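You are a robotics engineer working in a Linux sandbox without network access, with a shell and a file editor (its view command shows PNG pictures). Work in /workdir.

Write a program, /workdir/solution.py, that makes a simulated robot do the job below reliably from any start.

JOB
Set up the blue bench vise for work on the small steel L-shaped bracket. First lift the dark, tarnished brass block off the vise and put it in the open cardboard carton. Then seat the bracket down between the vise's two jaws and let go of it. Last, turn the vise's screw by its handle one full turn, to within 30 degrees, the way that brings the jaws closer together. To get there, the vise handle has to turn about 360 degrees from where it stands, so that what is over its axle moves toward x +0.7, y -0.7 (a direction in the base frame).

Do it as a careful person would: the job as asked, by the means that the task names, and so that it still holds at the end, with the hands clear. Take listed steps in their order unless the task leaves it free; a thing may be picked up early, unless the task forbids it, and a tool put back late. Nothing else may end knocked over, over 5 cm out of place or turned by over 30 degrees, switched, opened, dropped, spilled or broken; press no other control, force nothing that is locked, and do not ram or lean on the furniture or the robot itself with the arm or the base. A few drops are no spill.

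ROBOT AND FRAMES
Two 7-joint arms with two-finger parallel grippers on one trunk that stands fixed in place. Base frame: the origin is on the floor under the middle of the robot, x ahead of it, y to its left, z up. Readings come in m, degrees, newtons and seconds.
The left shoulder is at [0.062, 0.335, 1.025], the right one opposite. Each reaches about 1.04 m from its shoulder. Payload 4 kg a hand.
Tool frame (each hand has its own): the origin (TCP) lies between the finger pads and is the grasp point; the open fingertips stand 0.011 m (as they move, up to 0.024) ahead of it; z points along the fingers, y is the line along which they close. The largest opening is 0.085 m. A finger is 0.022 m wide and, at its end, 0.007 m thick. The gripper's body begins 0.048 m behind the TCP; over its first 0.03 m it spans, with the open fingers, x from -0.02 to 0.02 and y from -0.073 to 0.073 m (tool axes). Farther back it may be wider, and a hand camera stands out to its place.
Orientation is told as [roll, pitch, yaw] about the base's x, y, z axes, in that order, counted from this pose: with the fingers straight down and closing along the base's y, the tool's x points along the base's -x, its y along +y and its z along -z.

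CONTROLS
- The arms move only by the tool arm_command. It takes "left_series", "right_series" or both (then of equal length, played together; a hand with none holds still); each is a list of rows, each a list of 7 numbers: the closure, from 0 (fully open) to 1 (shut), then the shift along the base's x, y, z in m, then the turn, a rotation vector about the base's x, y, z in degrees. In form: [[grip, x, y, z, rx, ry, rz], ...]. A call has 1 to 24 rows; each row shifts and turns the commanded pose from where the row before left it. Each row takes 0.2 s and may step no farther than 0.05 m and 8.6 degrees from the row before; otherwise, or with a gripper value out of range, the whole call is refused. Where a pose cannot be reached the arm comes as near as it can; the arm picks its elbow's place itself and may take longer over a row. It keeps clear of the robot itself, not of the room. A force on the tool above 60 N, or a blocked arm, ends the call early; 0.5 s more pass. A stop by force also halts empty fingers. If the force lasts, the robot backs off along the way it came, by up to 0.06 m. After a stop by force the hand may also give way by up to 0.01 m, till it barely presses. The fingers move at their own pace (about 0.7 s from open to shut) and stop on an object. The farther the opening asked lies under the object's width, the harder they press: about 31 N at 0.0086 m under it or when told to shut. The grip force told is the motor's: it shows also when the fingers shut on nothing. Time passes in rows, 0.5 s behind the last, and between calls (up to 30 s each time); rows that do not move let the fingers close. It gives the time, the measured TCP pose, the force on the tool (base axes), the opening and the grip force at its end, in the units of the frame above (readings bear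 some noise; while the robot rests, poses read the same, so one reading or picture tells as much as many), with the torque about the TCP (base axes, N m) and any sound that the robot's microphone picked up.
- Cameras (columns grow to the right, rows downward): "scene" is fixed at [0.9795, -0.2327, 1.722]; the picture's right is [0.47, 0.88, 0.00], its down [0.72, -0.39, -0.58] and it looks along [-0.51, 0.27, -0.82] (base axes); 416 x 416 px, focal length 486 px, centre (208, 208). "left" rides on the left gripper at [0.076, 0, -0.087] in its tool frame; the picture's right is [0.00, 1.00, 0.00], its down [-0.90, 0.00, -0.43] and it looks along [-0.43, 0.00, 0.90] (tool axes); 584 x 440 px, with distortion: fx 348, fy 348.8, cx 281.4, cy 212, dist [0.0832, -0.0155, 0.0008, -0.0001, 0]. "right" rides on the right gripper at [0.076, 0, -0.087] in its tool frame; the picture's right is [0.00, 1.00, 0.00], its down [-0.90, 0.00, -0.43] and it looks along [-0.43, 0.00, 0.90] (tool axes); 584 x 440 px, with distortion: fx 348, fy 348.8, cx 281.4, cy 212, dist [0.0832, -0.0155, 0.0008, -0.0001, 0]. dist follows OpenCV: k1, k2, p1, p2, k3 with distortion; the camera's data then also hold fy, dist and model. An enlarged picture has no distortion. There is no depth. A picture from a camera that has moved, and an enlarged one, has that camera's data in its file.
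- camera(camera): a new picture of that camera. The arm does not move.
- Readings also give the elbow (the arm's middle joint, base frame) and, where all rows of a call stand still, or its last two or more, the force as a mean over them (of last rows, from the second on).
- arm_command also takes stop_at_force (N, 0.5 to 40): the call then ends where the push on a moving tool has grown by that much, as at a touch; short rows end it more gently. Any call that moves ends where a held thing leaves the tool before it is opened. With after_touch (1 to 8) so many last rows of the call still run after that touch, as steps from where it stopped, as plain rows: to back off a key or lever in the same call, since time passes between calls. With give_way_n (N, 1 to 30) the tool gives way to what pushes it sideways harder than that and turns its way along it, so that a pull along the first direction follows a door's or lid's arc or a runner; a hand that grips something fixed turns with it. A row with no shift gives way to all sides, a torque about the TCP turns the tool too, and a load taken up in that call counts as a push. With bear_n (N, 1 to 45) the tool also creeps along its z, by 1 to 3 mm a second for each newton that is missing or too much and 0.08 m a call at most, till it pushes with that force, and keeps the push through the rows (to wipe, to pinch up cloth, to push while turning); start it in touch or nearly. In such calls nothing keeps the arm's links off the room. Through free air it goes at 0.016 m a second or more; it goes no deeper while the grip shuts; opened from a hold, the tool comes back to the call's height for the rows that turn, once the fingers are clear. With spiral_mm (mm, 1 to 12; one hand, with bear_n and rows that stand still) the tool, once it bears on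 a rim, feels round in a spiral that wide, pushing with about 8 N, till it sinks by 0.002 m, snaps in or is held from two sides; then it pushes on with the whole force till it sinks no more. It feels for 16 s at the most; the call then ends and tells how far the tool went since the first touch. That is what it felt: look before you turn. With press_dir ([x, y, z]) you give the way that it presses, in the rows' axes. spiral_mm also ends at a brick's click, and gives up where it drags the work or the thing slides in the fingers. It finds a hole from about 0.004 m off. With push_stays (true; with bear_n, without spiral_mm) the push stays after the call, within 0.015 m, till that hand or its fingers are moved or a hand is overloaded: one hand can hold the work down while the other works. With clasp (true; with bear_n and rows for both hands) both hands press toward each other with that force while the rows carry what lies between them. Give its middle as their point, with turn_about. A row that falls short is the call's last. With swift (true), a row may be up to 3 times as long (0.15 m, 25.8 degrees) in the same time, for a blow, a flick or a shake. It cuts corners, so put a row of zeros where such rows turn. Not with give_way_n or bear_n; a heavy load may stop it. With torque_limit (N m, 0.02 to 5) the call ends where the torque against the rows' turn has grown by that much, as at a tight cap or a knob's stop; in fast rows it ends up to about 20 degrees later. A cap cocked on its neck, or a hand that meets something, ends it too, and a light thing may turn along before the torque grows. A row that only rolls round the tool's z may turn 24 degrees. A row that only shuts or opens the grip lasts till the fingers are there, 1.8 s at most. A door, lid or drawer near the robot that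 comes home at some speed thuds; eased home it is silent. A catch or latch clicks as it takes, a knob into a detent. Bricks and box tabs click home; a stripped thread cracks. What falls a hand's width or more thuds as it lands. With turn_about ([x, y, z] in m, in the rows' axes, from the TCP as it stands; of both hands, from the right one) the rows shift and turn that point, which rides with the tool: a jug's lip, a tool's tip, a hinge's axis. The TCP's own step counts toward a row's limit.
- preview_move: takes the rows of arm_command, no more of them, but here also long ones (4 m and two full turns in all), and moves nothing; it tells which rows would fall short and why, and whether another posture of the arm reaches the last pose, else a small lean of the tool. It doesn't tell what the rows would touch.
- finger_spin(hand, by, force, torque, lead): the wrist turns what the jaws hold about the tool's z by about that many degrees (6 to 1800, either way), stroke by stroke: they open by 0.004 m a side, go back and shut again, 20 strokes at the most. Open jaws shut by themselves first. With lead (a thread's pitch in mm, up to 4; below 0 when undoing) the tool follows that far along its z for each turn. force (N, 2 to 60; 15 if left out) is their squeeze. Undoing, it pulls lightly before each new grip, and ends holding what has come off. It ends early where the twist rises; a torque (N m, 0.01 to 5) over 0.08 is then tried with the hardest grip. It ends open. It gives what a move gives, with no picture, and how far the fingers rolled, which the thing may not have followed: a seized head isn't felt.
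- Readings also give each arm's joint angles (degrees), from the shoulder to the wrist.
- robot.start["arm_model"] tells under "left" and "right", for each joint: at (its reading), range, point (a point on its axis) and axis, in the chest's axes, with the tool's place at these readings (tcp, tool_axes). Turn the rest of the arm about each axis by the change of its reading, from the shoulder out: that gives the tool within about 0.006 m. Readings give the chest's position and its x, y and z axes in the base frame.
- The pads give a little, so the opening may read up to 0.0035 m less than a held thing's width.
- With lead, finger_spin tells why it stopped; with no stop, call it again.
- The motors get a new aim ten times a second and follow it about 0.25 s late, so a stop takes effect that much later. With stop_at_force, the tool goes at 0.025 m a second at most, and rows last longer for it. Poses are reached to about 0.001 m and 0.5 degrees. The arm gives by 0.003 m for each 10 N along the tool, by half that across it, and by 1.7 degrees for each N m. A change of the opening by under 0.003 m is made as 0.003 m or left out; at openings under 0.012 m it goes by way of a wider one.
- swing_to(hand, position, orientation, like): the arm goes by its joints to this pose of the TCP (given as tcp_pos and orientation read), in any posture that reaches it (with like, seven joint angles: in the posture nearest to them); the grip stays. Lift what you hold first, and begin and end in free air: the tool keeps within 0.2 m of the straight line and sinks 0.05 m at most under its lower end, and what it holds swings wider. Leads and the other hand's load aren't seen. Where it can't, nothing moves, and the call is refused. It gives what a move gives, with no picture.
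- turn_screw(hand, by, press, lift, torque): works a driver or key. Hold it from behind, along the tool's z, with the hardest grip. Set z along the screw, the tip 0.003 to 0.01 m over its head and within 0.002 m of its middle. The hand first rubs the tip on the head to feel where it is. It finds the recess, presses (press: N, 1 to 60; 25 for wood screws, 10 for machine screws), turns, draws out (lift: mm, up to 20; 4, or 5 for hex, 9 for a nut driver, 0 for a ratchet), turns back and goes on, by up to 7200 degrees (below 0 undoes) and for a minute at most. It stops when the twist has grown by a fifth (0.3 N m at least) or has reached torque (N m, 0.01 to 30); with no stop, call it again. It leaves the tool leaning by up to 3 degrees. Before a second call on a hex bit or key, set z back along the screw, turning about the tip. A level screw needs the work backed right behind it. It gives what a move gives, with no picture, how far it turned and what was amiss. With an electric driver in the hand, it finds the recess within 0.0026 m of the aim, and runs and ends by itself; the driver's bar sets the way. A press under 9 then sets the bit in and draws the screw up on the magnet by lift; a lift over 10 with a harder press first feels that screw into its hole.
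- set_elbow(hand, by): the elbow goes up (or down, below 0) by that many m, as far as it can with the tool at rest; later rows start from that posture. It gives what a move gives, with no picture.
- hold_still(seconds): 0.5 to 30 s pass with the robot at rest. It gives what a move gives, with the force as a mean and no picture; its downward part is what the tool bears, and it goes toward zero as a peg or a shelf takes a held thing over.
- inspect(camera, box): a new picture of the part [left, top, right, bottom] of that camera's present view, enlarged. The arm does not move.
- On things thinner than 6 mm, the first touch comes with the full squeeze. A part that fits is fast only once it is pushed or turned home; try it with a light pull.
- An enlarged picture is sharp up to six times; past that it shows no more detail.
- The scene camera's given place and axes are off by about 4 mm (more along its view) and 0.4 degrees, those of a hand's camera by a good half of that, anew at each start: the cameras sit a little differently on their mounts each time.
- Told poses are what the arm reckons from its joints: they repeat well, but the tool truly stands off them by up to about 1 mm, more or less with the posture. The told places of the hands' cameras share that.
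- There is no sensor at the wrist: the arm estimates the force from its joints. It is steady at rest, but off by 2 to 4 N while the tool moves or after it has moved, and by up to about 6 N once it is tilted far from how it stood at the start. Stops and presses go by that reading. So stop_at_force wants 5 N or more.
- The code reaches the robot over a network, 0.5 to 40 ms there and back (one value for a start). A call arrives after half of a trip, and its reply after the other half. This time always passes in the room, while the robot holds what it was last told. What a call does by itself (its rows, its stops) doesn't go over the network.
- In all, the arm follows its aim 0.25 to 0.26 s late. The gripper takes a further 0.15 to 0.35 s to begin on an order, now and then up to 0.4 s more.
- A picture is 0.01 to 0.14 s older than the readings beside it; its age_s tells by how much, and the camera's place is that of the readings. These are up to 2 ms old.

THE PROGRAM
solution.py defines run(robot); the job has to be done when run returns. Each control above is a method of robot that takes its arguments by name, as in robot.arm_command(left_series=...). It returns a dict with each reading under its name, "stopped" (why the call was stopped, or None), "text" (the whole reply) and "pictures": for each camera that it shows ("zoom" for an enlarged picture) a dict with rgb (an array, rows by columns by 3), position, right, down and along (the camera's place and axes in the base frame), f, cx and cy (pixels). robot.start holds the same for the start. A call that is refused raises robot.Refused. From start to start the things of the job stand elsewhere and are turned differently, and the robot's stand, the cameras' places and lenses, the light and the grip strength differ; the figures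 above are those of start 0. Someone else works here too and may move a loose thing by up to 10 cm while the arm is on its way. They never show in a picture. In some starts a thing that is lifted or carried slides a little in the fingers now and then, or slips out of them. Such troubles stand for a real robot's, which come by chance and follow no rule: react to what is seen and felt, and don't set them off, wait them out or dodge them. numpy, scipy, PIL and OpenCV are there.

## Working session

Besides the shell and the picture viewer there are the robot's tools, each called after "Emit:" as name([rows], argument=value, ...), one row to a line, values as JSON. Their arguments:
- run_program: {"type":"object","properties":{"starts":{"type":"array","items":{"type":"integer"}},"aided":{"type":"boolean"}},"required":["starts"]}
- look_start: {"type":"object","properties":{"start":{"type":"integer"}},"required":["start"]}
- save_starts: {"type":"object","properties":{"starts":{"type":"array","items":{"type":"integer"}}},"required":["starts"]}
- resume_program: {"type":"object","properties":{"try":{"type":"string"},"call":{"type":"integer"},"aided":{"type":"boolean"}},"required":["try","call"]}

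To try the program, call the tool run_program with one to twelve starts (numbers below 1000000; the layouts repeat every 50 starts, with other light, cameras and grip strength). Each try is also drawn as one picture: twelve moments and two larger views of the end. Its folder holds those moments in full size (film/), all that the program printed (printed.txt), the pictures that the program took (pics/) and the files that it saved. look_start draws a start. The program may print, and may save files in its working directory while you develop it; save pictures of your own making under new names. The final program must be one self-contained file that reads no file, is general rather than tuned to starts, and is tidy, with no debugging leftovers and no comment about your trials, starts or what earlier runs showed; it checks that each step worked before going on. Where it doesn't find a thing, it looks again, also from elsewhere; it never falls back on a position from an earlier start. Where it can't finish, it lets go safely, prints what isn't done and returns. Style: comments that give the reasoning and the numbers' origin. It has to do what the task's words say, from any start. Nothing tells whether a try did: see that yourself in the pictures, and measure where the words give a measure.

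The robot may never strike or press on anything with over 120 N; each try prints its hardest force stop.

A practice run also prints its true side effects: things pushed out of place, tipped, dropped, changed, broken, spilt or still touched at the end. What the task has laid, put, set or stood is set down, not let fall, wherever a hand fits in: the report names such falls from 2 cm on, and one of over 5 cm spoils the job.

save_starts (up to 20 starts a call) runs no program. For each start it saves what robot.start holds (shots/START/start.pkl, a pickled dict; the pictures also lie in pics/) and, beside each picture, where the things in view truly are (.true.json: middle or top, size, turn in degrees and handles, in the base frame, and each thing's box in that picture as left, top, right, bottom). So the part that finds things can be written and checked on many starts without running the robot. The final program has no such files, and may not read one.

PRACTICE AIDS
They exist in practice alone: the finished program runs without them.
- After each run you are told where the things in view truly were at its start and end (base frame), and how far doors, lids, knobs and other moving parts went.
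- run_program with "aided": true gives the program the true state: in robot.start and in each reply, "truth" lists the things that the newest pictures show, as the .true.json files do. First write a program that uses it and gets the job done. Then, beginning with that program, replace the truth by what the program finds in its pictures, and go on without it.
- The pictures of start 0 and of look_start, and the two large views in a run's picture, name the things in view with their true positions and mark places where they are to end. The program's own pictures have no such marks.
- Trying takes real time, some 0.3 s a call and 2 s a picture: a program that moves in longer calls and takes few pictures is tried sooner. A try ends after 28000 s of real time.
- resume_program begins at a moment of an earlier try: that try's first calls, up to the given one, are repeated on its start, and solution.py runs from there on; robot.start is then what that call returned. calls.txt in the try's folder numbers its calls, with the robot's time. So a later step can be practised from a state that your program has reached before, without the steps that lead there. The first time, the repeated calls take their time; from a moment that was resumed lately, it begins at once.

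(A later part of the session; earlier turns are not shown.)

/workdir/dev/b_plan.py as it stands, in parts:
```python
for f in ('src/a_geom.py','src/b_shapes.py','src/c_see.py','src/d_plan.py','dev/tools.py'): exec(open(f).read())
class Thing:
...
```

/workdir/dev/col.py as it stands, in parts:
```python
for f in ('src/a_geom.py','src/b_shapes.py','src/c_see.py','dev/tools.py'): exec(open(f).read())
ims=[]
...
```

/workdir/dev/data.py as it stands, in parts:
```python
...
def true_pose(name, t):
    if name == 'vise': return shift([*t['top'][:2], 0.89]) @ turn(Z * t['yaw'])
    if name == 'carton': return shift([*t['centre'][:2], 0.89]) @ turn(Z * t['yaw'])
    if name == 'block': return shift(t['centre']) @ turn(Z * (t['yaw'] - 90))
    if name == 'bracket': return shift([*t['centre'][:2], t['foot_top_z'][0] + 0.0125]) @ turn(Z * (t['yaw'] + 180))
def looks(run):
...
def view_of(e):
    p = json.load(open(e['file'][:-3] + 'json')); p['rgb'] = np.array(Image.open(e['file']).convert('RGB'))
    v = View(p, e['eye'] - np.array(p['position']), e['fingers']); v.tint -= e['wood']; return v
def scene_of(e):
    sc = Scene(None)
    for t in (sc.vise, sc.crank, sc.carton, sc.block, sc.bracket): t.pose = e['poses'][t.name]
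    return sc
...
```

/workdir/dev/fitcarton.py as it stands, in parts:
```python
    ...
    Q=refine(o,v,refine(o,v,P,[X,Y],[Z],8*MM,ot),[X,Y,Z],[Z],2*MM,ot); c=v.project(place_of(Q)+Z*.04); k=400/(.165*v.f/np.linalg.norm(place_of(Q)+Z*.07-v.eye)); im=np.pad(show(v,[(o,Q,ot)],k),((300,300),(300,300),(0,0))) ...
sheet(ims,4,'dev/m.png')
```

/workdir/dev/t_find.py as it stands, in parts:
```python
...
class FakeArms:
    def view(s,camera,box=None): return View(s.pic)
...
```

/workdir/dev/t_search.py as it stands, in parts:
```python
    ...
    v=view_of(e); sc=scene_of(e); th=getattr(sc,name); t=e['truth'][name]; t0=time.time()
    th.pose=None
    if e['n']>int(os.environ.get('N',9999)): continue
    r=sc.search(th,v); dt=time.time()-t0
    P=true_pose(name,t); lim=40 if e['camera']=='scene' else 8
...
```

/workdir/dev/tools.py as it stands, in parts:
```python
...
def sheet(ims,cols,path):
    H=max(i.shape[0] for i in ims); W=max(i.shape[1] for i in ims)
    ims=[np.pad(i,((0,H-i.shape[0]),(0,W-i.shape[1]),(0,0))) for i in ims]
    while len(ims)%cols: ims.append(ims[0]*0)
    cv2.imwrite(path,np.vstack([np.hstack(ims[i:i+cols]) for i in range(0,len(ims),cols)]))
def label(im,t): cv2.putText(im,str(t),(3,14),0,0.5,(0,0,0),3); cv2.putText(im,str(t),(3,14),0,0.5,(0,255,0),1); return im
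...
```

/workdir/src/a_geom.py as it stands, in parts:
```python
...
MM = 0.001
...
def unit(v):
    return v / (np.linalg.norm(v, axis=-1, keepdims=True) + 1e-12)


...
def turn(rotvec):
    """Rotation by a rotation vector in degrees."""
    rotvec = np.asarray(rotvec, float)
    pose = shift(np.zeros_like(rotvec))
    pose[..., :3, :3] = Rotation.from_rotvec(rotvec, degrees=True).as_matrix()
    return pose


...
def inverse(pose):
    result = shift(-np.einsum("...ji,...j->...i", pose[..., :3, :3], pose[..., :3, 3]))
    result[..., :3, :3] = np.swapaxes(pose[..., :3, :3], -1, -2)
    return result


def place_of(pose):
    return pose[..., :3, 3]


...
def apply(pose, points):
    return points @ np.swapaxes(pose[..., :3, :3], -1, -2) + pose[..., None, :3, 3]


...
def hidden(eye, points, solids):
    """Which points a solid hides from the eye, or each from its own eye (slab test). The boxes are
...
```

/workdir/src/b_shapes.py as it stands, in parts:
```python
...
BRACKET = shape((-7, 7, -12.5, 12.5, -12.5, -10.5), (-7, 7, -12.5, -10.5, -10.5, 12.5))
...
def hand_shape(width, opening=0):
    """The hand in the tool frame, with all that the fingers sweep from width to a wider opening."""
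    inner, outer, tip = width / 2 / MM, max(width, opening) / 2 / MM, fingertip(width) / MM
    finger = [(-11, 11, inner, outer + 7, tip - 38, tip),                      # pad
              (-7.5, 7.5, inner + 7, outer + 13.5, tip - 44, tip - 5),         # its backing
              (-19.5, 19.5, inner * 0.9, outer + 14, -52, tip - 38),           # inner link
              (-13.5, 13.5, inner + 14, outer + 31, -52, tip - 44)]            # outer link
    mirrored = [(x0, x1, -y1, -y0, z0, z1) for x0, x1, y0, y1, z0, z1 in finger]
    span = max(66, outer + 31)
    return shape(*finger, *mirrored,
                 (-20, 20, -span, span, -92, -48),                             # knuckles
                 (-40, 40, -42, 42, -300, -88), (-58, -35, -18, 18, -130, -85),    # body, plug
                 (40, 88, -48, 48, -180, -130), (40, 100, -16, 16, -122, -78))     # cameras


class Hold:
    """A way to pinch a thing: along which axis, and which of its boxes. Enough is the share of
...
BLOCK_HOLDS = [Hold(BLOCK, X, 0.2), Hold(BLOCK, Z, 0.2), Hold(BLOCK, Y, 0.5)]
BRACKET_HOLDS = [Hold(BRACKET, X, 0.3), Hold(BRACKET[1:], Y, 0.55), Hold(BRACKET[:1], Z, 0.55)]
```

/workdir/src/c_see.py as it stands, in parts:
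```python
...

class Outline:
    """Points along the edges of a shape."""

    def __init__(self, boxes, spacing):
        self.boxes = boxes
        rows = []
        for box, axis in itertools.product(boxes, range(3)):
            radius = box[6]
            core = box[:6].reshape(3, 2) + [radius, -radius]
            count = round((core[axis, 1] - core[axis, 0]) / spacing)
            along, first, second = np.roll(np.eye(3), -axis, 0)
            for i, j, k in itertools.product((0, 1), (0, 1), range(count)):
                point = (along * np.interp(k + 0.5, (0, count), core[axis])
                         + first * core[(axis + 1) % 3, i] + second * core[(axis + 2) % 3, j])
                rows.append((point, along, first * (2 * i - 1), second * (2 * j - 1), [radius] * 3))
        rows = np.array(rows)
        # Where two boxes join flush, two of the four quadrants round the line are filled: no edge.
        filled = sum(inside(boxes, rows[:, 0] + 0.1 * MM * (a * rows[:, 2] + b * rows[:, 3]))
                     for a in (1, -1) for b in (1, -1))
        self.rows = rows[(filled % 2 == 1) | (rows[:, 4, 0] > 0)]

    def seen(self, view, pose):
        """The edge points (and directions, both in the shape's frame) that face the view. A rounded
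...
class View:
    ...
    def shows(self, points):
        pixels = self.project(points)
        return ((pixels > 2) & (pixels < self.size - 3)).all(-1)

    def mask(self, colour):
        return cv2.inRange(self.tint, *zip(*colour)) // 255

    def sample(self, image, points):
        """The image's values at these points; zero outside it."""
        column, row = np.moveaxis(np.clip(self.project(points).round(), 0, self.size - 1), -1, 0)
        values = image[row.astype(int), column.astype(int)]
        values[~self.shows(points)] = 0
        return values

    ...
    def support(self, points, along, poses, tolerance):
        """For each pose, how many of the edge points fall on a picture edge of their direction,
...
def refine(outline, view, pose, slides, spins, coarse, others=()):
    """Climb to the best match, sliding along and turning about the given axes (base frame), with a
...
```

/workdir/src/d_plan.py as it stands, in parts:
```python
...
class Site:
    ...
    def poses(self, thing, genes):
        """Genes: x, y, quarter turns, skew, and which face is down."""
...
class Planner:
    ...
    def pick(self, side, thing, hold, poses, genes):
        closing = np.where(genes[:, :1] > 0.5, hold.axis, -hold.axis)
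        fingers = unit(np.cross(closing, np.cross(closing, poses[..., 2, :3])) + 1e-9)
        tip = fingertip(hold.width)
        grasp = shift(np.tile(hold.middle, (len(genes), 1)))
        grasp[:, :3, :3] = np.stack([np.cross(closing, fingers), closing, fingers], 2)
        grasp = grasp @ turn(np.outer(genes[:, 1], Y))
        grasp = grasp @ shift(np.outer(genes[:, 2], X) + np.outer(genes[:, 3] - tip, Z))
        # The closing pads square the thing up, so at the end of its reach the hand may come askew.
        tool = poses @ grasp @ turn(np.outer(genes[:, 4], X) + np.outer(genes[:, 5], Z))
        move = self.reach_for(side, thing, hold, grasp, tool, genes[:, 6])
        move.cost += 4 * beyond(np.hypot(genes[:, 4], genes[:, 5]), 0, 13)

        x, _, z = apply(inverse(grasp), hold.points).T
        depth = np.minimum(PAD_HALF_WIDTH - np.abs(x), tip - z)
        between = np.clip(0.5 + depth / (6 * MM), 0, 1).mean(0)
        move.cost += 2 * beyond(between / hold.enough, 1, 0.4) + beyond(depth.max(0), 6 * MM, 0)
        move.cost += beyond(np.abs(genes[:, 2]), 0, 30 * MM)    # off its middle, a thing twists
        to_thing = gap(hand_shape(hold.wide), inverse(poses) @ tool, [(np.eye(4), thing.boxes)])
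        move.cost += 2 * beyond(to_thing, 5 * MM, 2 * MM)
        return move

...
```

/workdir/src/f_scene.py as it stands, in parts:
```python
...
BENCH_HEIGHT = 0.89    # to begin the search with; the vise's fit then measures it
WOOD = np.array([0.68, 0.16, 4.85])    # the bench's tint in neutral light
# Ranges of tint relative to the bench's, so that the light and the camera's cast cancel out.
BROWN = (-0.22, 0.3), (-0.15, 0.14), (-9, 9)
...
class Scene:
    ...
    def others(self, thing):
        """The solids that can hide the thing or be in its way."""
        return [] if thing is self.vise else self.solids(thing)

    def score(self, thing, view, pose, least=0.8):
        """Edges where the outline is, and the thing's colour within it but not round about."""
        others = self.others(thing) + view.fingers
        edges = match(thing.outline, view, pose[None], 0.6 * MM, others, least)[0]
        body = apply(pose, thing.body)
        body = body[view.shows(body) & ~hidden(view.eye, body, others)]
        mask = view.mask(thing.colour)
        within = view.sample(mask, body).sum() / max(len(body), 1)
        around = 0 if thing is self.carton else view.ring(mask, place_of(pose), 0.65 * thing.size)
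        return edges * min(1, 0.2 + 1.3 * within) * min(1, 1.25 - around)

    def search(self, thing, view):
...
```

View /workdir/runs/008_start14/film.png

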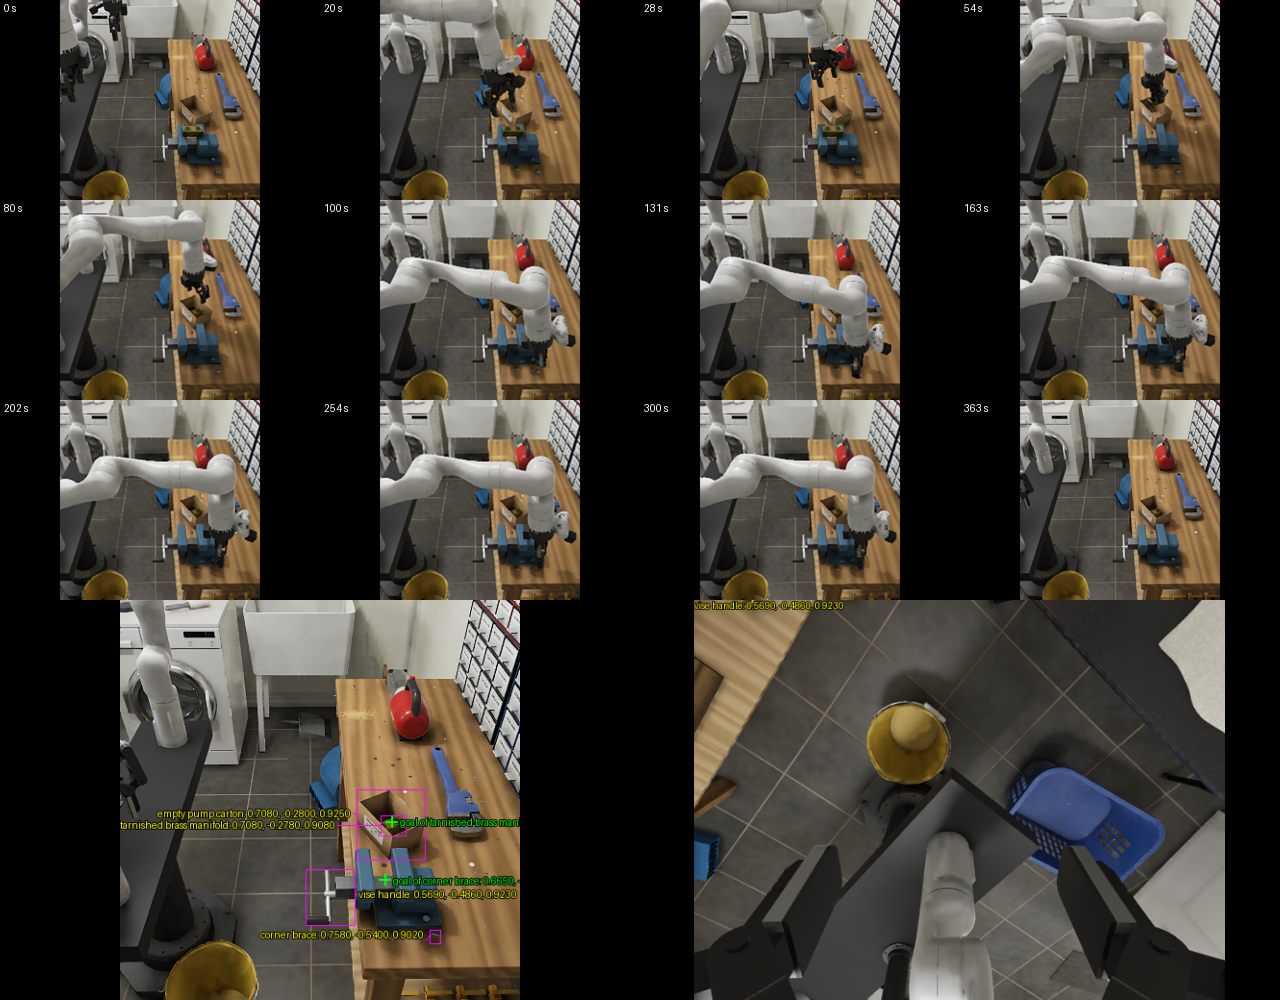

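```bash
cd /workdir; cut -c1-220 runs/008_start4/printed.txt | head -120
```

```text
  search vise in #1 scene 0.6s 0.65 err [-6.1  3.   1.9] [0.  0.  0.1] tiltNone
  search vise in #2 scene zoom 0.6s 0.65 err [-5.8  2.7  1.7] [ 0.   0.  -0.1] tiltNone
   #4 l n24 g0.00  t7.2 p[ 292.5  474.3 1221.9] w85.1 F[1.8 0.1 1. ] q[ -3  -5  26  78   2 106  35]  
   #5 l n9 g0.00  t9.5 p[ 271.4  589.  1223.9] w85.1 F[1.7 1.6 0.3] q[-17   4  38  70  -3 107   5]  
   #7 r n24 g0.00  t15.0 p[ 290.1 -481.7 1215.7] w85.1 F[-2.   0.5  1.6] q[ -4  -5  26  80   2 105  36]  
   #8 r n9 g0.00  t17.3 p[ 272.7 -587.2 1224.6] w85.1 F[-0.2  1.   0.9] q[-17   4  38  70  -3 106   4]  
   #10 r n24 g0.00  t23.2 p[ 633.8 -186.2 1131.9] w85.1 F[-0.9  1.   1.3] q[ 24  26  10  59   3  78 -35]  
   #11 r n7 g0.00  t25.1 p[ 714.9  -95.5 1111.2] w85.1 F[-1.4  2.   1.1] q[ 28  42  10  37   5  82 -35]  
  search vise in #12 right 0.7s 0.61 err [-1.  -0.9 -0.7] [ 0.   0.  -0.5] tiltNone
  search carton in #13 scene 1.4s 0.62 err [-14.2   8.3  -0.7] [0.  0.  1.9] tilt0
  search carton in #14 scene zoom 0.8s 0.68 err [-14.9   9.9  -0.7] [0. 0. 1.] tilt0
   #16 r n24 g0.00  t34.4 p[ 354.4 -496.5 1203. ] w85.1 F[-1.1  2.1  1.3] q[ -5   1  27  77  -2  98 -11]  
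   #17 r n7 g0.00  t36.3 p[ 272.8 -587.3 1224.5] w85.1 F[-1.7  1.1  1.7] q[-18   4  38  70  -3 107   5]  
   #19 l n18 g0.00  t40.6 p[ 331.4  280.7 1080.6] w85.1 F[-0.6  2.8  0.9] q[  6 -11 -20 112  15  71 -74]  
  search carton in #20 left 1.0s 0.55 err [ 0.6 -1.2 -0.7] [0.  0.  0.2] tilt0
  search block in #21 scene 0.4s 0.69 err [-6.6  2.7 -0.7] [ 0.   0.  -0.6] tilt0
  search block in #22 scene zoom 0.3s 0.91 err [-7.2  3.5 -0.7] [ 0.   0.  -0.3] tilt0
   #24 l n18 g0.00  t47.2 p[ 273.1  587.4 1224.8] w85.1 F[0.5 0.5 0.7] q[-16   4  40  70  -3 107   5]  
   #26 r n24 g0.00  t52.6 p[ 635.9 -184.1 1180.7] w85.1 F[-1.2  1.5  1.5] q[ 22  25   9  54   0  80 -23]  
   #27 r n6 g0.00  t54.4 p[ 701.6 -111.2 1172.8] w85.1 F[-1.6  1.7  0.6] q[ 26  36   9  38   3  82 -21]  
  search block in #28 right 0.5s 0.74 err [-0.7 -1.  -0.7] [0.  0.  0.9] tilt0
  search block in #29 right zoom 0.4s 0.91 err [-0.8 -0.8 -0.7] [ 0.   0.  -0.2] tilt0
  plan 4s [] r w28 c0.2 lean27@88 tilt1 | r w28 c0.9 lean23@171 tilt5 |
   #31 r n10 g0.00  t62.3 p[ 764.4 -112.2 1093.1] w85.1 F[-1.6  2.9  0.7] q[ 9 47 -8 32 -7 78 31]  
  search block in #32 right 0.4s 0.90 err [-1.  -0.6 -0.7] [0.  0.  0.2] tilt0
   #33 r n1 g0.46  t63.9 p[ 764.3 -112.1 1093.3] w46.5 F[-1.7  3.   0.8] q[ 9 47 -8 32 -7 78 31]  
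   #34 r n1 g0.46  t64.6 p[ 764.3 -112.2 1093.3] w46.5 F[-1.6  3.   1. ] q[ 9 47 -8 32 -7 78 31]  
   #35 r n12 g0.46 S7 t67.5 p[ 764.8 -113.5 1033.8] w45.8 F[-1.9  2.5  2. ] q[ 8 46 -9 46 -7 66 34]  
  advance short 1.3
   #36 r n1 g1.00  t69.2 p[ 764.5 -113.4 1033.7] w28.0 F[-1.9  2.7  1.7] q[ 8 46 -9 46 -7 66 34]  
   #37 r n7 g1.00 S20 t72.1 p[ 764.6 -112.5 1093.9] w28.0 F[-0.8  2.3 -1.6] q[ 9 47 -8 32 -7 77 32]  
  picked w28.0
   #39 r n24 g1.00  t77.7 p[ 393.5  274.4 1043.2] w28.0 F[-0.3  3.  -1.1] q[ 46  54 -25  29   1  89  70]  
   #40 r n3 g1.00  t79.0 p[ 375.8  292.  1020.5] w28.0 F[-0.6  2.4 -2.2] q[ 48  55 -26  30   1  87  72]  
  in hand 0.94 block True err [ 0.6 -1.6 -3.5] [-1.8 -6.  -0.1] tilt5 moved [ 0.4 -0.2 -2.7] [1.4 0.  0. ]
  search carton in #41 right 1.0s 0.43 err [ 1.9  1.6 -0.7] [ 0.   0.  -0.4] tilt0
  !!MISSED carton right #41
  placing 1s r w28 c0.9 lean24@170 tilt5 detour 0.03
   #42 r n1 g1.00  t81.7 p[ 375.7  293.  1021.8] w28.0 F[ 0.8  2.6 -4.6] q[ 46  54 -27  33   0  84  73]  
   #43 r n17 g1.00 S7 t85.6 p[375.9 293.2 940.9] w28.0 F[-0.8  1.7 -1.6] q[ 44  56 -27  46   0  71  75]  
  advance short 0.6
   #44 r n11 g1.00 S7 t88.3 p[375.9 293.5 929.9] w28.0 F[-0.4  0.3  4.5] q[ 44  56 -27  47   0  69  76]  
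  advance short 4.7
   #45 r n10 g1.00  t90.8 p[ 375.3  293.7 1018.7] w28.0 F[-0.4  1.6 -3.6] q[ 47  55 -27  33   0  84  73]  
Trying again: the block did not touch down where it should.
   #47 r n13 g1.00  t94.2 p[ 375.4  293.6 1024.5] w28.0 F[-0.8  2.1 -1.2] q[ 47  55 -27  32   0  85  73]  
  in hand 0.93 block True err [ 0.6 -1.4 -2.4] [-1.7 -6.7 -0.4] tilt4 moved [ 0.2 -0.3  1.1] [1.6 0.  0. ]
  search carton in #48 right 1.0s 0.41 err [0.8 1.2 0. ] [ 0.   0.  -0.9] tilt0
  !!MISSED carton right #48
  placing 1s r w28 c1.2 lean24@170 tilt7 detour 0.02
   #49 r n1 g1.00  t96.8 p[ 375.9  290.3 1020.7] w28.0 F[-0.4  2.  -2. ] q[ 46  54 -27  34   0  84  73]  
   #50 r n17 g1.00 S7 t100.7 p[376.4 290.7 941.6] w28.0 F[-0.9  2.5 -1. ] q[ 44  56 -27  46   0  72  75]  
  advance short 1.6
   #51 r n12 g1.00 S7 t103.6 p[375.6 290.2 929.4] w28.0 F[-0.4  0.9  3.6] q[ 43  56 -28  48   0  69  76]  
  advance short 4.4
   #52 r n10 g1.00  t106.2 p[ 374.5  291.5 1019.2] w28.0 F[-0.8  3.1 -1.8] q[ 46  54 -27  34   0  84  72]  
Trying again: the block did not touch down where it should.
   #54 r n13 g1.00  t109.6 p[ 375.8  291.  1022.1] w28.0 F[-0.7  2.4 -3.4] q[ 46  54 -27  33   0  85  73]  
  in hand 0.95 block True err [ 0.6 -1.3 -2.7] [-0.4 -5.2 -0.3] tilt4 moved [-0.2  0.4 -1. ] [-2.2  0.  -0. ]
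  search carton in #55 right 0.9s 0.47 err [-1.7 -0.9  0. ] [ 0.   0.  -0.3] tilt0
  !!MISSED carton right #55
  placing 1s r w28 c0.8 lean24@169 tilt5 detour 0.01
   #56 r n1 g1.00  t112.0 p[ 375.5  289.9 1023.4] w28.0 F[ 0.1  1.6 -2. ] q[ 46  54 -27  34   0  84  72]  
   #57 r n17 g1.00 S7 t115.9 p[375.4 290.5 939.8] w28.0 F[-0.7  2.7 -1.7] q[ 44  55 -27  48   0  70  74]  
  advance short 0.3
   #58 r n10 g1.00 S7 t118.7 p[375.4 290.6 930.2] w28.0 F[-1.3  0.9 -0.6] q[ 44  56 -27  48   0  70  75] stopped in row 10 (right hand): the force on the tool changed by as much as was asked; the 
  advance short 5.4
   #59 r n1 g0.58  t119.9 p[375.7 290.6 930.5] w36.4 F[0.9 1.9 1.6] q[ 44  56 -27  48   1  70  74]  
   #60 r n9 g0.58 S20 t124.0 p[ 375.   290.2 1020. ] w36.7 F[-0.6  2.7  0.6] q[ 46  54 -27  34   1  84  72]  
   #61 r n1 g0.00  t125.3 p[ 375.1  290.2 1019.8] w85.1 F[-0.6  2.7  0.8] q[ 46  54 -27  34   1  84  72]  
  search block in #62 right 0.4s 0.86 err [ 0.7 -0.3 -4.7] [ 0.   0.  -0.6] tilt0
  search block in #63 right zoom 0.4s 0.97 err [ 0.6  0.  -4.7] [ 0.   0.  -0.3] tilt0
  search bracket in #64 scene 3.1s 0.74 err [-576.1  586.2   -0.7] [  0.    0.  -61.7] tilt0
  search bracket in #65 scene zoom 1.6s 0.61 err [-604.7  509.7   -0.7] [  0.    0.  -58.8] tilt0
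  !!WRONG bracket scene #65 791 mm 59 deg
   #68 r n24 g0.00  t137.2 p[ 313.8 -231.5 1141.4] w85.1 F[-0.2  1.9  2. ] q[ 8 -4 -2 94 -9 94 13]  
   #69 r n17 g0.00  t141.1 p[ 271.8 -586.7 1223.3] w85.1 F[-1.4  1.2  1.3] q[-23   4  31  71  -2 106   3]  
   preview: ['row 15, 16, 17, 18, 19, 20, 21, 22, 23, 24 (row 15: joint 6, 7 at its end (1 is at the shoulder); short by 0.04 m and 20.0 degrees; another posture of the arm reaches the last pose)']
   preview: ['row 13, 14, 15, 16, 17, 18, 19, 20, 21, 22, 23, 24 (row 13: joint 6, 7 at its end (1 is at the shoulder); short by 0.019 m and 10.0 degrees; another posture of the arm reaches the last pose)']
   #73 l n24 g0.00 S15 t164.5 p[ 512.8  230.8 1224.7] w85.1 F[-0.3  2.5 -0.1] q[  8   8  -5  69   0  84 -24]  
   #74 l n18 g0.00 S15 t181.2 p[ 793.7   83.6 1049.4] w85.1 F[-1.8  3.8  0.4] q[ 18  49  -6  36   8  67 -17]  
  search bracket in #75 left 1.7s 0.80 err [ 0.  -0.4  0. ] [ 0.   0.  -0.8] tilt0
  search bracket in #76 left zoom 0.6s 0.94 err [ 0.4 -0.4  0. ] [0. 0. 0.] tilt0
  plan 5s [] r w14 c1.5 lean38@60 tilt1 | r w14 c1.8 lean24@90 tilt14 |
   #78 l n24 g0.00 S15 t211.6 p[ 394.5  317.2 1226.4] w85.1 F[2.1 1.6 0.2] q[  1  -5   2  79  -3  93 -24]  
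   #79 l n18 g0.00 S15 t229.0 p[ 273.5  589.1 1226. ] w85.1 F[ 0.1  0.8 -0.1] q[-17   5  39  69  -4 108   5]  
   #81 r n24 g0.00  t235.2 p[ 490.  -192.5 1223.1] w85.1 F[-1.6  2.   1.2] q[  3   4 -18  75   3  79 -32]  
   #82 r n24 g0.00  t240.5 p[825.5  58.6 983.7] w85.1 F[0.2 2.1 2.2] q[ 27  60 -14  33  27  53 -26]  
  search bracket in #83 right 1.4s 0.82 err [-1.9 -0.3 -0.7] [ 0.   0.  -0.3] tilt0
  search bracket in #84 right zoom 0.6s 0.93 err [-1.7 -0.1 -0.7] [0. 0. 0.] tilt0
   #85 r n1 g0.62  t245.3 p[826.2  58.7 983.9] w31.5 F[-0.9  1.   1.5] q[ 27  60 -14  33  27  53 -26]  
   #86 r n1 g0.62  t246.0 p[824.4  58.5 984.6] w31.5 F[-0.7  2.7  2. ] q[ 26  59 -14  35  27  51 -27]  
   #87 r n13 g0.62 S7 t249.2 p[842.1  65.5 921.3] w31.5 F[-1.9  3.   1.3] q[ 27  65 -12  33  27  47 -28]  
  advance short 2.0
   #88 r n1 g1.00  t250.5 p[842.1  65.4 921.3] w0.0 F[-1.9  3.1  1.4] q[ 27  65 -12  33  27  47 -28]  
   #89 r n1 g0.62  t251.8 p[842.1  65.4 921.3] w31.8 F[-1.9  3.   1.4] q[ 27  65 -12  33  27  47 -28]  
   #90 r n7 g0.62 S20 t254.8 p[824.1  61.  982. ] w31.8 F[-0.4  3.   1.1] q[ 27  59 -13  34  26  52 -27]  
Trying again: the fingers did not close on the bracket as planned.
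   #91 r n1 g0.00  t256.6 p[824.2  61.  981.7] w84.7 F[-0.4  3.   1.2] q[ 27  59 -13  34  26  52 -27]  
  search bracket in #92 right 1.2s 0.84 err [-1.4 -0.1 -0.7] [ 0.   0.  -0.2] tilt0
  search bracket in #93 right zoom 0.6s 0.91 err [-1.3 -0.4 -0.7] [0.  0.  0.4] tilt0
  plan 4s [] r w14 c2.1 lean44@77 tilt0 | r w14 c2.9 lean25@90 tilt20 |
solution.py:140: RuntimeWarning: invalid value encountered in sqrt
  *crossed / np.sqrt(1 + 1e-9 - a ** 2)])
solution.py:141: RuntimeWarning: invalid value encountered in minimum
  np.minimum.at(least, i, apart.max(0))
  plan 5s ['source'] r w2 c0.1 lean21@89 tilt0 | r w2 c0.4 lean22@75 tilt5 |
  plan 5s ['afterwards'] l w14 c0.5 lean43@75 tilt1 | l w14 c0.3 lean40@-10 tilt3 |
   #95 r n24 g0.00  t278.3 p[ 488.  -191.5 1225.4] w85.1 F[0.  0.9 0.7] q[  6   3 -14  75   3  78 -31]  
   #96 r n24 g0.00  t283.6 p[ 271.8 -589.3 1225.6] w85.1 F[-1.9  1.3  2.4] q[-22   4  33  69  -3 107   5]  
   preview: ['row 14, 15, 16, 17, 18, 19, 20, 21, 22, 23, 24 (row 14: joint 6, 7 at its end (1 is at the shoulder); short by 0.027 m and 14.0 degrees; another posture of the arm reaches the last pose)']
   preview: ['row 18, 19, 20, 21, 22, 23, 24 (row 18: joint 7 at its end (1 is at the shoulder); short by 0.019 m and 11.0 degrees; another posture of the arm reaches the last pose)']
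   preview: ['row 12, 13, 14, 15, 16, 17, 18, 19, 20, 21, 22, 23, 24 (row 12: joint 6, 7 at its end (1 is at the shoulder); short by 0.017 m and 9.0 degrees; another posture of the arm reaches the last pose)']
   #101 l n24 g0.00 S15 t307.4 p[ 514.6  285.9 1071.5] w85.1 F[-1.7  2.8 -0.9] q[  6   8 -15 100  27  57 -70]  
   #102 l n17 g0.00 S15 t323.9 p[859.9 141.2 979.5] w85.1 F[-3.2  2.3 -2.1] q[ 23  62 -10  33  49  65 -70]  
  search bracket in #103 left 1.2s 0.79 err [ 0.9 -0.8 -0.7] [0.  0.  0.4] tilt0
  search bracket in #104 left zoom 0.5s 0.92 err [ 0.9 -0.6 -0.7] [0.  0.  0.4] tilt0
   #105 l n1 g0.62  t327.4 p[859.9 141.5 979.6] w31.8 F[-3.1  2.4 -2.4] q[ 23  62 -10  33  49  65 -70]  
   #106 l n1 g0.62  t328.1 p[861.8 141.2 981. ] w31.8 F[-2.8  2.7 -1.6] q[ 23  62 -10  31  48  67 -68]  
   #107 l n13 g0.62 S7 t331.2 p[861.4 140.7 921.7] w31.8 F[-2.5  1.8  0.1] q[ 22  64 -10  39  52  59 -76]  
```

```bash
cd /workdir; python - <<'EOF'
import re
def sub(f,a,b):
    s=open(f).read(); assert s.count(a)==1,(f,a,s.count(a)); open(f,'w').write(s.replace(a,b))
sub('src/a_geom.py',"np.sqrt(1 + 1e-9 - a ** 2)","np.sqrt(np.maximum(1 - a ** 2, 1e-9))")
sub('src/b_shapes.py','''    finger = [(-11, 11, inner, outer + 7, tip - 38, tip),                      # pad''','''    span = max(66, outer + 31)
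    finger = [(-11, 11, inner, outer + 7, tip - 38, tip),                      # pad''')
sub('src/b_shapes.py','''              (-13.5, 13.5, inner + 14, outer + 31, -52, tip - 44)]            # outer link''','''              (-13.5, 13.5, inner + 14, outer + 31, -52, tip - 44),            # outer link
              (-13.5, 13.5, inner + 14, span, -54, tip - 62)]                  # and its elbow''')
sub('src/b_shapes.py','''    span = max(66, outer + 31)
    return''','''    return''')
sub('src/b_shapes.py',"Hold(BRACKET, X, 0.3), Hold(BRACKET[1:], Y, 0.55), Hold(BRACKET[:1], Z, 0.55)","Hold(BRACKET, X, 0.4), Hold(BRACKET[1:], Y, 0.75), Hold(BRACKET[:1], Z, 0.75)")
sub('src/e_arms.py',"[:9]","[:11]")
sub('src/d_plan.py',"unit(np.cross(closing, np.cross(closing, poses[..., 2, :3])) + 1e-9)","unit(np.cross(closing, np.cross(closing, poses[..., 2, :3] + 1e-4)))")
sub('src/f_scene.py',"WOOD = np.array([0.68, 0.16, 4.85])","WOOD = np.array([0.68, 0.16, 4.75])")
EOF
cat > dev/t_cedge.py <<'EOF'
import sys,glob
for f in sorted(glob.glob('src/*.py'))+['dev/tools.py','dev/data.py']: exec(open(f).read())
R={}
for run in sys.argv[1:]:
  for e in looks(run):
    if 'carton' not in e['truth'] or 'carton' not in e['shown'] or e['poses']['vise'] is None or e['box']: continue
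    v=view_of(e); sc=scene_of(e); th=sc.carton; P=true_pose('carton',e['truth']['carton'])
    if v.shows(apply(P,th.corners)).mean()<0.7: continue
    if e['held']: getattr(sc,e['held']).pose=e['fingers'][0][0]@inverse(e['grasp']) if e['fingers'] else None
    o=sc.others(th)+v.fingers
    P=refine(th.outline,v,P,[X,Y],[Z],(8 if e['camera']=='scene' else 2)*MM,o)
    p,a=th.outline.seen(v,P); k=~hidden(v.eye,apply(P,p),o); p,a=p[k],a[k]
    outer=(np.abs(p[:,0])>62*MM)|(np.abs(p[:,1])>42*MM); lev=np.where(p[:,2]>69*MM,'rim',np.where(p[:,2]<4*MM,'low','vert'))
    for oo in (True,False):
      for l in ('rim','vert','low'):
        m=(outer==oo)&(lev==l)
        if m.any():
            f,n=v.support(p[m],a[m],P[None],0.6*MM); R.setdefault((e['camera']=='scene',oo,l),[]).append((f[0],n[0]))
for k in sorted(R): x=np.array(R[k]); print(k,len(x),'pts %.0f'%x[:,1].mean(),'share %.2f'%(x[:,0].sum()/x[:,1].sum()))
EOF
export OMP_NUM_THREADS=1; time python dev/t_cedge.py runs/007_start0 runs/008_start{1,22,4,30,16}
```

```text
(False, False, 'low') 29 pts 41 share 0.30
(False, False, 'rim') 30 pts 47 share 0.63
(False, False, 'vert') 29 pts 24 share 0.30
(False, True, 'low') 12 pts 25 share 0.52
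(False, True, 'rim') 30 pts 47 share 0.75
(False, True, 'vert') 18 pts 14 share 0.52
(True, False, 'low') 15 pts 29 share 0.46
(True, False, 'rim') 18 pts 62 share 0.55
(True, False, 'vert') 18 pts 20 share 0.35
(True, True, 'low') 18 pts 24 share 0.55
(True, True, 'rim') 18 pts 62 share 0.57
(True, True, 'vert') 18 pts 24 share 0.54
real	0m14.503s
user	0m14.318s
sys	0m0.275s
```

```bash
cd /workdir; python - <<'EOF'
def sub(f,a,b):
    s=open(f).read(); assert s.count(a)==1,(f,a,s.count(a)); open(f,'w').write(s.replace(a,b))
f='src/c_see.py'
sub(f,'''        # Where two boxes join flush, two of the four quadrants round the line are filled: no edge.
''','''        # Only outer edges, which have one of the four quadrants round them filled, show reliably.
''')
sub(f,"(filled % 2 == 1)","((filled == 1) | (filled == 3) & CONCAVE)")
sub(f,"class Outline:","import os; CONCAVE = bool(int(os.environ.get('CC', 0)))\nclass Outline:")
f='src/f_scene.py'
sub(f,'''        return edges * min(1, 0.2 + 1.3 * within) * min(1, 1.25 - around)
''','''        # A thing stands on the bench, so some wood shows round its foot.
        foot = place_of(pose) + turn(np.outer(np.arange(0, 360, 15), Z))[:, :3, 0] * thing.size * 0.7
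        foot[:, 2] = BENCH_HEIGHT
        foot = foot[view.shows(foot) & ~hidden(view.eye, foot, others + [(pose, thing.boxes)])]
        wood = (view.sample(view.mask(BROWN), foot).sum() + 3) / (len(foot) + 3)
        return edges * min(1, 0.2 + 1.3 * within) * min(1, 1.25 - around) * min(1, 0.45 + wood)
''')
s=open('dev/t_search.py').read()
s=s.replace("    th.pose=None\n","    th.pose=None\n    if e['held'] and e['fingers']: getattr(sc,e['held']).pose=e['fingers'][0][0]@inverse(e['grasp'])\n")
open('dev/t_search.py','w').write(s)
EOF
export OMP_NUM_THREADS=1; R="runs/007_start0 runs/008_start1 runs/008_start14 runs/008_start22 runs/008_start4 runs/008_start30 runs/008_start16"
(for n in carton vise block; do for c in 0 1; do echo $n CC=$c; CC=$c python dev/t_search.py $n asked $R | grep -v '!!'; done; done > /tmp/a.txt) & 
(for c in 0 1; do echo bracket CC=$c; CC=$c N=130 python dev/t_search.py bracket asked $R | grep -v '!!'; done > /tmp/b.txt); wait; cat /tmp/a.txt /tmp/b.txt
```

```text
carton CC=0
scene full n 7 good q0/10/50 [0.22 0.35 0.57] near q90/100 [0.39 0.4 ] bad q90/100 [0.46 0.48]
scene zoom n 8 good q0/10/50 [0.24 0.37 0.59] near q90/100 [0.37 0.43] bad q90/100 [0.37 0.42]
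hand full n 17 good q0/10/50 [0.   0.54 0.62] near q90/100 [0.3  0.59] bad q90/100 [0.46 0.57]
carton CC=1
scene full n 7 good q0/10/50 [0.21 0.33 0.56] near q90/100 [0.37 0.38] bad q90/100 [0.46 0.5 ]
scene zoom n 8 good q0/10/50 [0.25 0.36 0.57] near q90/100 [0.33 0.35] bad q90/100 [0.32 0.32]
hand full n 17 good q0/10/50 [0.33 0.41 0.48] near q90/100 [0.23 0.26] bad q90/100 [0.35 0.43]
vise CC=0
scene full n 7 good q0/10/50 [0.47 0.5  0.54] near q90/100 [0.41 0.43] bad q90/100 [0.38 0.43]
scene zoom n 6 good q0/10/50 [0.6  0.61 0.64] near q90/100 [0.39 0.42] bad q90/100 [0.32 0.33]
hand full n 7 good q0/10/50 [0.54 0.55 0.57] near q90/100 [0.29 0.33] bad q90/100 [0.28 0.29]
vise CC=1
scene full n 7 good q0/10/50 [0.47 0.5  0.54] near q90/100 [0.41 0.43] bad q90/100 [0.38 0.43]
scene zoom n 6 good q0/10/50 [0.6  0.61 0.64] near q90/100 [0.39 0.42] bad q90/100 [0.32 0.33]
hand full n 7 good q0/10/50 [0.54 0.55 0.57] near q90/100 [0.29 0.33] bad q90/100 [0.28 0.29]
block CC=0
scene full n 7 good q0/10/50 [0.45 0.46 0.59] near q90/100 [0.37 0.38] bad q90/100 [0.29 0.36]
scene zoom n 9 good q0/10/50 [0.56 0.66 0.84] near q90/100 [0.42 0.42] bad q90/100 [0.3  0.38]
hand full n 21 good q0/10/50 [0.42 0.66 0.82] near q90/100 [0.33 0.65] bad q90/100 [0.59 0.68]
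hand zoom n 11 good q0/10/50 [0.8  0.88 0.92] near q90/100 [0.65 0.77] bad q90/100 [0.69 0.7 ]
block CC=1
scene full n 7 good q0/10/50 [0.45 0.46 0.59] near q90/100 [0.37 0.38] bad q90/100 [0.29 0.36]
scene zoom n 9 good q0/10/50 [0.56 0.66 0.84] near q90/100 [0.42 0.42] bad q90/100 [0.3  0.38]
hand full n 21 good q0/10/50 [0.42 0.66 0.82] near q90/100 [0.33 0.65] bad q90/100 [0.59 0.68]
hand zoom n 11 good q0/10/50 [0.8  0.88 0.92] near q90/100 [0.65 0.77] bad q90/100 [0.69 0.7 ]
bracket CC=0
scene full n 7 good q0/10/50 [0.   0.   0.35] near q90/100 [0.47 0.49] bad q90/100 [0.61 0.65]
scene zoom n 13 good q0/10/50 [0.43 0.52 0.78] near q90/100 [0.47 0.58] bad q90/100 [0.58 0.61]
hand full n 42 good q0/10/50 [0.   0.6  0.73] near q90/100 [0.67 0.72] bad q90/100 [0.53 0.58]
hand zoom n 45 good q0/10/50 [0.68 0.85 0.94] near q90/100 [0.73 0.77] bad q90/100 [0.53 0.77]
bracket CC=1
scene full n 7 good q0/10/50 [0.   0.   0.35] near q90/100 [0.46 0.49] bad q90/100 [0.62 0.65]
scene zoom n 13 good q0/10/50 [0.43 0.52 0.78] near q90/100 [0.47 0.58] bad q90/100 [0.57 0.6 ]
hand full n 42 good q0/10/50 [0.   0.58 0.72] near q90/100 [0.64 0.72] bad q90/100 [0.54 0.59]
hand zoom n 45 good q0/10/50 [0.68 0.85 0.94] near q90/100 [0.72 0.77] bad q90/100 [0.52 0.76]
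```

```bash
cd /workdir; export OMP_NUM_THREADS=1; R="runs/007_start0 runs/008_start1 runs/008_start14 runs/008_start22 runs/008_start4 runs/008_start30 runs/008_start16"; CC=0 T=0.4 python dev/t_search.py carton asked $R; python - <<'EOF'
import sys,glob
for f in sorted(glob.glob('src/*.py'))+['dev/tools.py','dev/data.py']: exec(open(f).read())
ims=[]
for run in "runs/007_start0 runs/008_start1 runs/008_start14 runs/008_start22 runs/008_start4 runs/008_start30 runs/008_start16".split():
  L=[e for e in looks(run) if 'carton' in e['asked'] and e['camera']!='scene']
  for e in L[:2]: ims.append(label(cv2.resize(view_of(e).rgb[:,:,::-1],None,fx=.6,fy=.6,interpolation=cv2.INTER_AREA),e['file'][5:].replace('pics/','')))
sheet(ims,4,'dev/m.png')
EOF
```

```text
007_start0/015_scene       vis 1.0 d104 good 0.61 (10.9   1) near 0.40 bad 0.43 0.9s !!
008_start1/014_scene       vis 1.0 d101 good 0.22 ( 7.1   5) near 0.28 bad 0.43 0.9s !!
008_start1/017_zoom        vis 1.0 d101 good 0.24 ( 3.9   1) near 0.22 bad 0.23 0.5s !!
008_start1/041_left        vis 1.0 d 24 good 0.68 ( 1.6   0) near 0.23 bad 0.57 0.7s !!
008_start14/040_right      vis 1.0 d 24 good 0.60 ( 2.4   0) near 0.29 bad 0.43 0.8s !!
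008_start22/016_scene      vis 1.0 d 91 good 0.44 ( 1.9   1) near 0.00 bad 0.45 0.6s !!
008_start22/017_zoom       vis 1.0 d 91 good 0.50 ( 1.5   0) near 0.29 bad 0.34 0.5s !!
008_start22/051_right      vis 1.0 d 25 good 0.00            near 0.15 bad 0.34 0.8s !!
008_start4/016_scene       vis 1.0 d117 good 0.64 (16.4   2) near 0.39 bad 0.48 0.8s !!
008_start4/017_zoom        vis 1.0 d117 good 0.67 (18.7   0) near 0.43 bad 0.34 0.6s !!
008_start4/025_left        vis 1.0 d 30 good 0.75 ( 1.5   0) near 0.00 bad 0.42 0.7s !!
008_start4/051_right       vis 1.0 d 24 good 0.54 ( 1.1   0) near 0.00 bad 0.43 0.7s !!
008_start4/060_right       vis 1.0 d 24 good 0.56 ( 1.9   1) near 0.00 bad 0.46 0.7s !!
008_start4/070_right       vis 1.0 d 24 good 0.55 ( 1.2   0) near 0.15 bad 0.46 0.7s !!
008_start16/016_scene      vis 1.0 d 92 good 0.57 ( 6.0   1) near 0.36 bad 0.44 0.7s !!
008_start16/017_zoom       vis 1.0 d 92 good 0.75 ( 6.7   0) near 0.35 bad 0.42 0.6s !!
008_start16/045_right      vis 1.0 d 26 good 0.62 ( 2.7   1) near 0.59 bad 0.38 0.8s !!
scene full n 7 good q0/10/50 [0.22 0.35 0.57] near q90/100 [0.39 0.4 ] bad q90/100 [0.46 0.48]
scene zoom n 8 good q0/10/50 [0.24 0.37 0.59] near q90/100 [0.37 0.43] bad q90/100 [0.37 0.42]
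hand full n 17 good q0/10/50 [0.   0.54 0.62] near q90/100 [0.3  0.59] bad q90/100 [0.46 0.57]
```

View /workdir/dev/m.png

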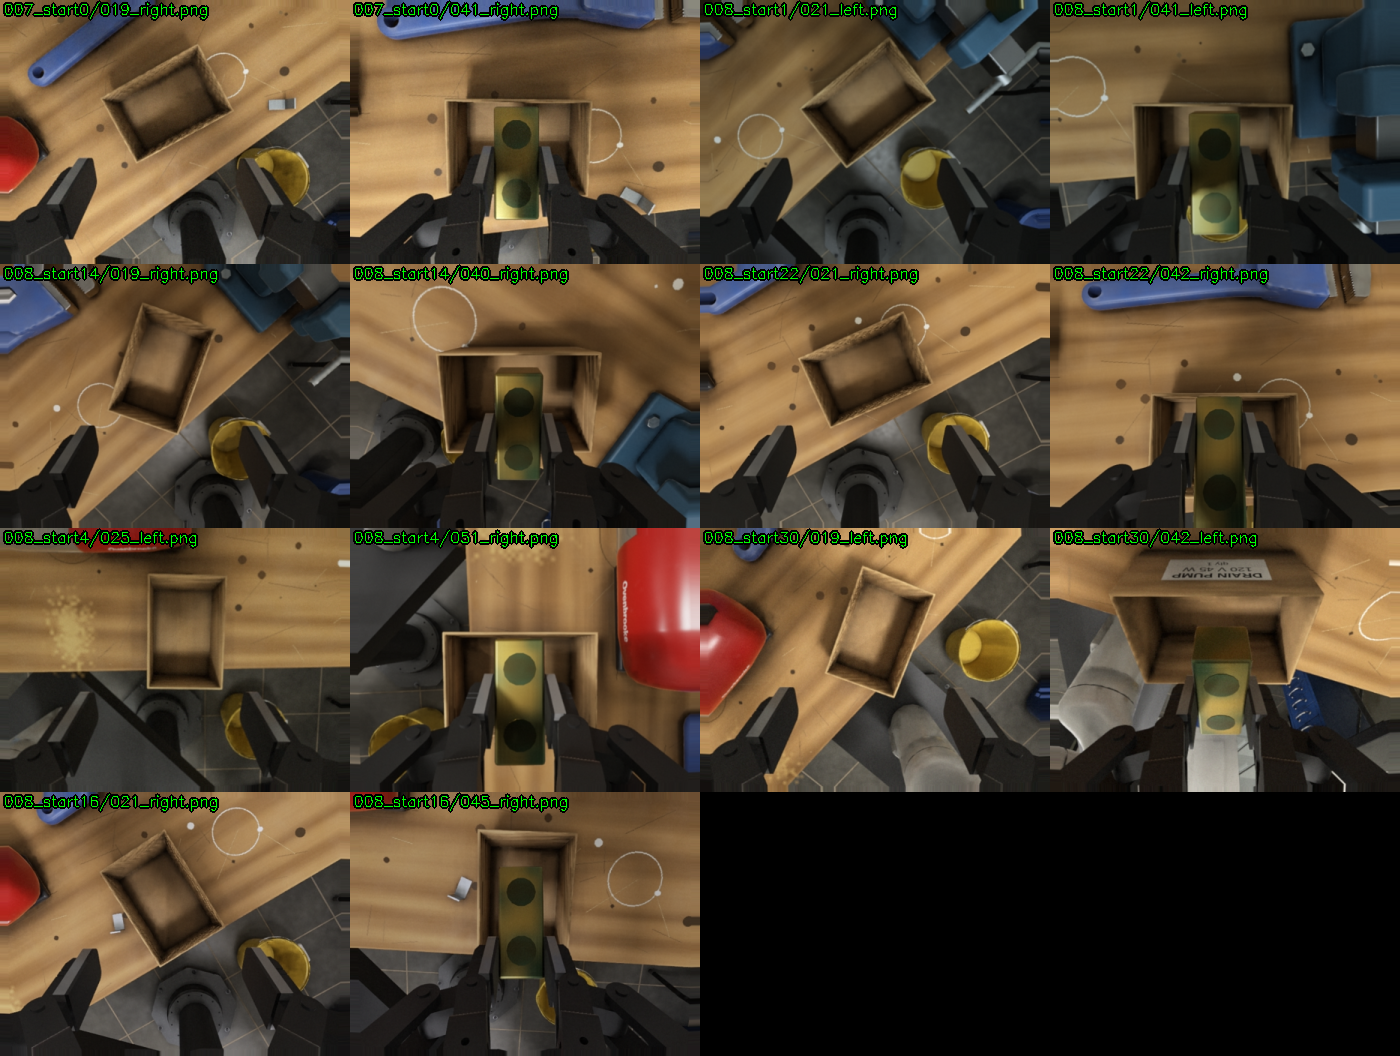

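```bash
cd /workdir; export OMP_NUM_THREADS=1; cat > dev/t_ccol.py <<'EOF'
import sys,glob
for f in sorted(glob.glob('src/*.py'))+['dev/tools.py','dev/data.py']: exec(open(f).read())
for run in sys.argv[1:]:
  for e in looks(run):
    if 'carton' not in e['asked']: continue
    v=view_of(e); sc=scene_of(e); th=sc.carton; P=true_pose('carton',e['truth']['carton'])
    if e['held']: getattr(sc,e['held']).pose=e['fingers'][0][0]@inverse(e['grasp']) if e['fingers'] else None
    o=sc.others(th)+v.fingers
    P=refine(th.outline,v,P,[X,Y],[Z],(8 if e['camera']=='scene' else 2)*MM,o)
    b=apply(P,th.body); b=b[v.shows(b)&~hidden(v.eye,b,o)]
    t=v.sample(v.tint,b); br=v.mask(BROWN)>0
    print(e['file'][9:].replace('pics/','').ljust(24),'%.2f'%sc.score(th,v,P),len(b),np.quantile(t[:,0],[.1,.5,.9]).round(2),np.quantile(t[:,1],[.1,.5,.9]).round(2),np.quantile(t[:,2],[.25,.5,.75]).round(2),'bench',np.quantile(v.tint[br][:,2],[.1,.25]).round(2))
EOF
python dev/t_ccol.py runs/007_start0 runs/008_start{1,14,22,4,30,16}
```

```text
start0/015_scene.png     0.61 135 [-0.13  0.06  0.14] [-0.05 -0.01  0.03] [-0.78 -0.49 -0.3 ] bench [-0.57 -0.16]
start0/019_right.png     0.79 135 [-0.06  0.01  0.08] [-0.06 -0.02  0.02] [-0.92 -0.63 -0.34] bench [-0.63 -0.27]
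start0/041_right.png     0.62 90 [-0.11 -0.04  0.12] [-0.05 -0.02  0.  ] [-0.73 -0.4  -0.17] bench [-0.63 -0.35]
start1/014_scene.png     0.21 129 [-0.59 -0.17  0.01] [-0.14 -0.05 -0.01] [-1.01 -0.67 -0.34] bench [-0.39 -0.19]Traceback (most recent call last):
  File "/workdir/dev/t_ccol.py", line 12, in <module>
    print(e['file'][9:].replace('pics/','').ljust(24),'%.2f'%sc.score(th,v,P),len(b),np.quantile(t[:,0],[.1,.5,.9]).round(2),np.quantile(t[:,1],[.1,.5,.9]).round(2),np.quantile(t[:,2],[.25,.5,.75]).round(2),'bench',np.quantile(v.tint[br][:,2],[.1,.25]).round(2))
                                                                                     ~~~~~~~~~~~^^^^^^^^^^^^^^^^^^^
    return _quantile_unchecked(
        a, q, axis, out, overwrite_input, method, keepdims, weights)
    return _ureduce(a,
                    func=_quantile_ureduce_func,
    ...<5 lines>...
                    overwrite_input=overwrite_input,
                    method=method)
    r = func(a, **kwargs)
    result = _quantile(arr,
                       quantiles=q,
    ...<2 lines>...
                       out=out,
                       weights=wgt)
    slices_having_nans = np.isnan(arr[-1, ...])
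                                  ~~~^^^^^^^^^
IndexError: index -1 is out of bounds for axis 0 with size 0
```

```bash
cd /workdir; export OMP_NUM_THREADS=1; sed -i 's/np.quantile(v.tint\[br\]\[:,2\],\[.1,.25\]).round(2)/br.mean().round(2), e["wood"].round(2)/' dev/t_ccol.py; python dev/t_ccol.py runs/007_start0 runs/008_start{1,14,22,4,30,16} 2>&1 | tail -32
```

```text
start0/015_scene.png     0.61 135 [-0.13  0.06  0.14] [-0.05 -0.01  0.03] [-0.78 -0.49 -0.3 ] bench 0.32 [0.77 0.12 4.76]
start0/019_right.png     0.79 135 [-0.06  0.01  0.08] [-0.06 -0.02  0.02] [-0.92 -0.63 -0.34] bench 0.6 [0.62 0.16 4.84]
start0/041_right.png     0.62 90 [-0.11 -0.04  0.12] [-0.05 -0.02  0.  ] [-0.73 -0.4  -0.17] bench 0.61 [0.63 0.15 4.8 ]
start1/014_scene.png     0.21 129 [-0.59 -0.17  0.01] [-0.14 -0.05 -0.01] [-1.01 -0.67 -0.34] bench 0.25 [0.7  0.16 4.73]
Traceback (most recent call last):
  File "/workdir/dev/t_ccol.py", line 12, in <module>
    print(e['file'][9:].replace('pics/','').ljust(24),'%.2f'%sc.score(th,v,P),len(b),np.quantile(t[:,0],[.1,.5,.9]).round(2),np.quantile(t[:,1],[.1,.5,.9]).round(2),np.quantile(t[:,2],[.25,.5,.75]).round(2),'bench',br.mean().round(2), e["wood"].round(2))
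                                                                                     ~~~~~~~~~~~^^^^^^^^^^^^^^^^^^^
IndexError: index -1 is out of bounds for axis 0 with size 0
```

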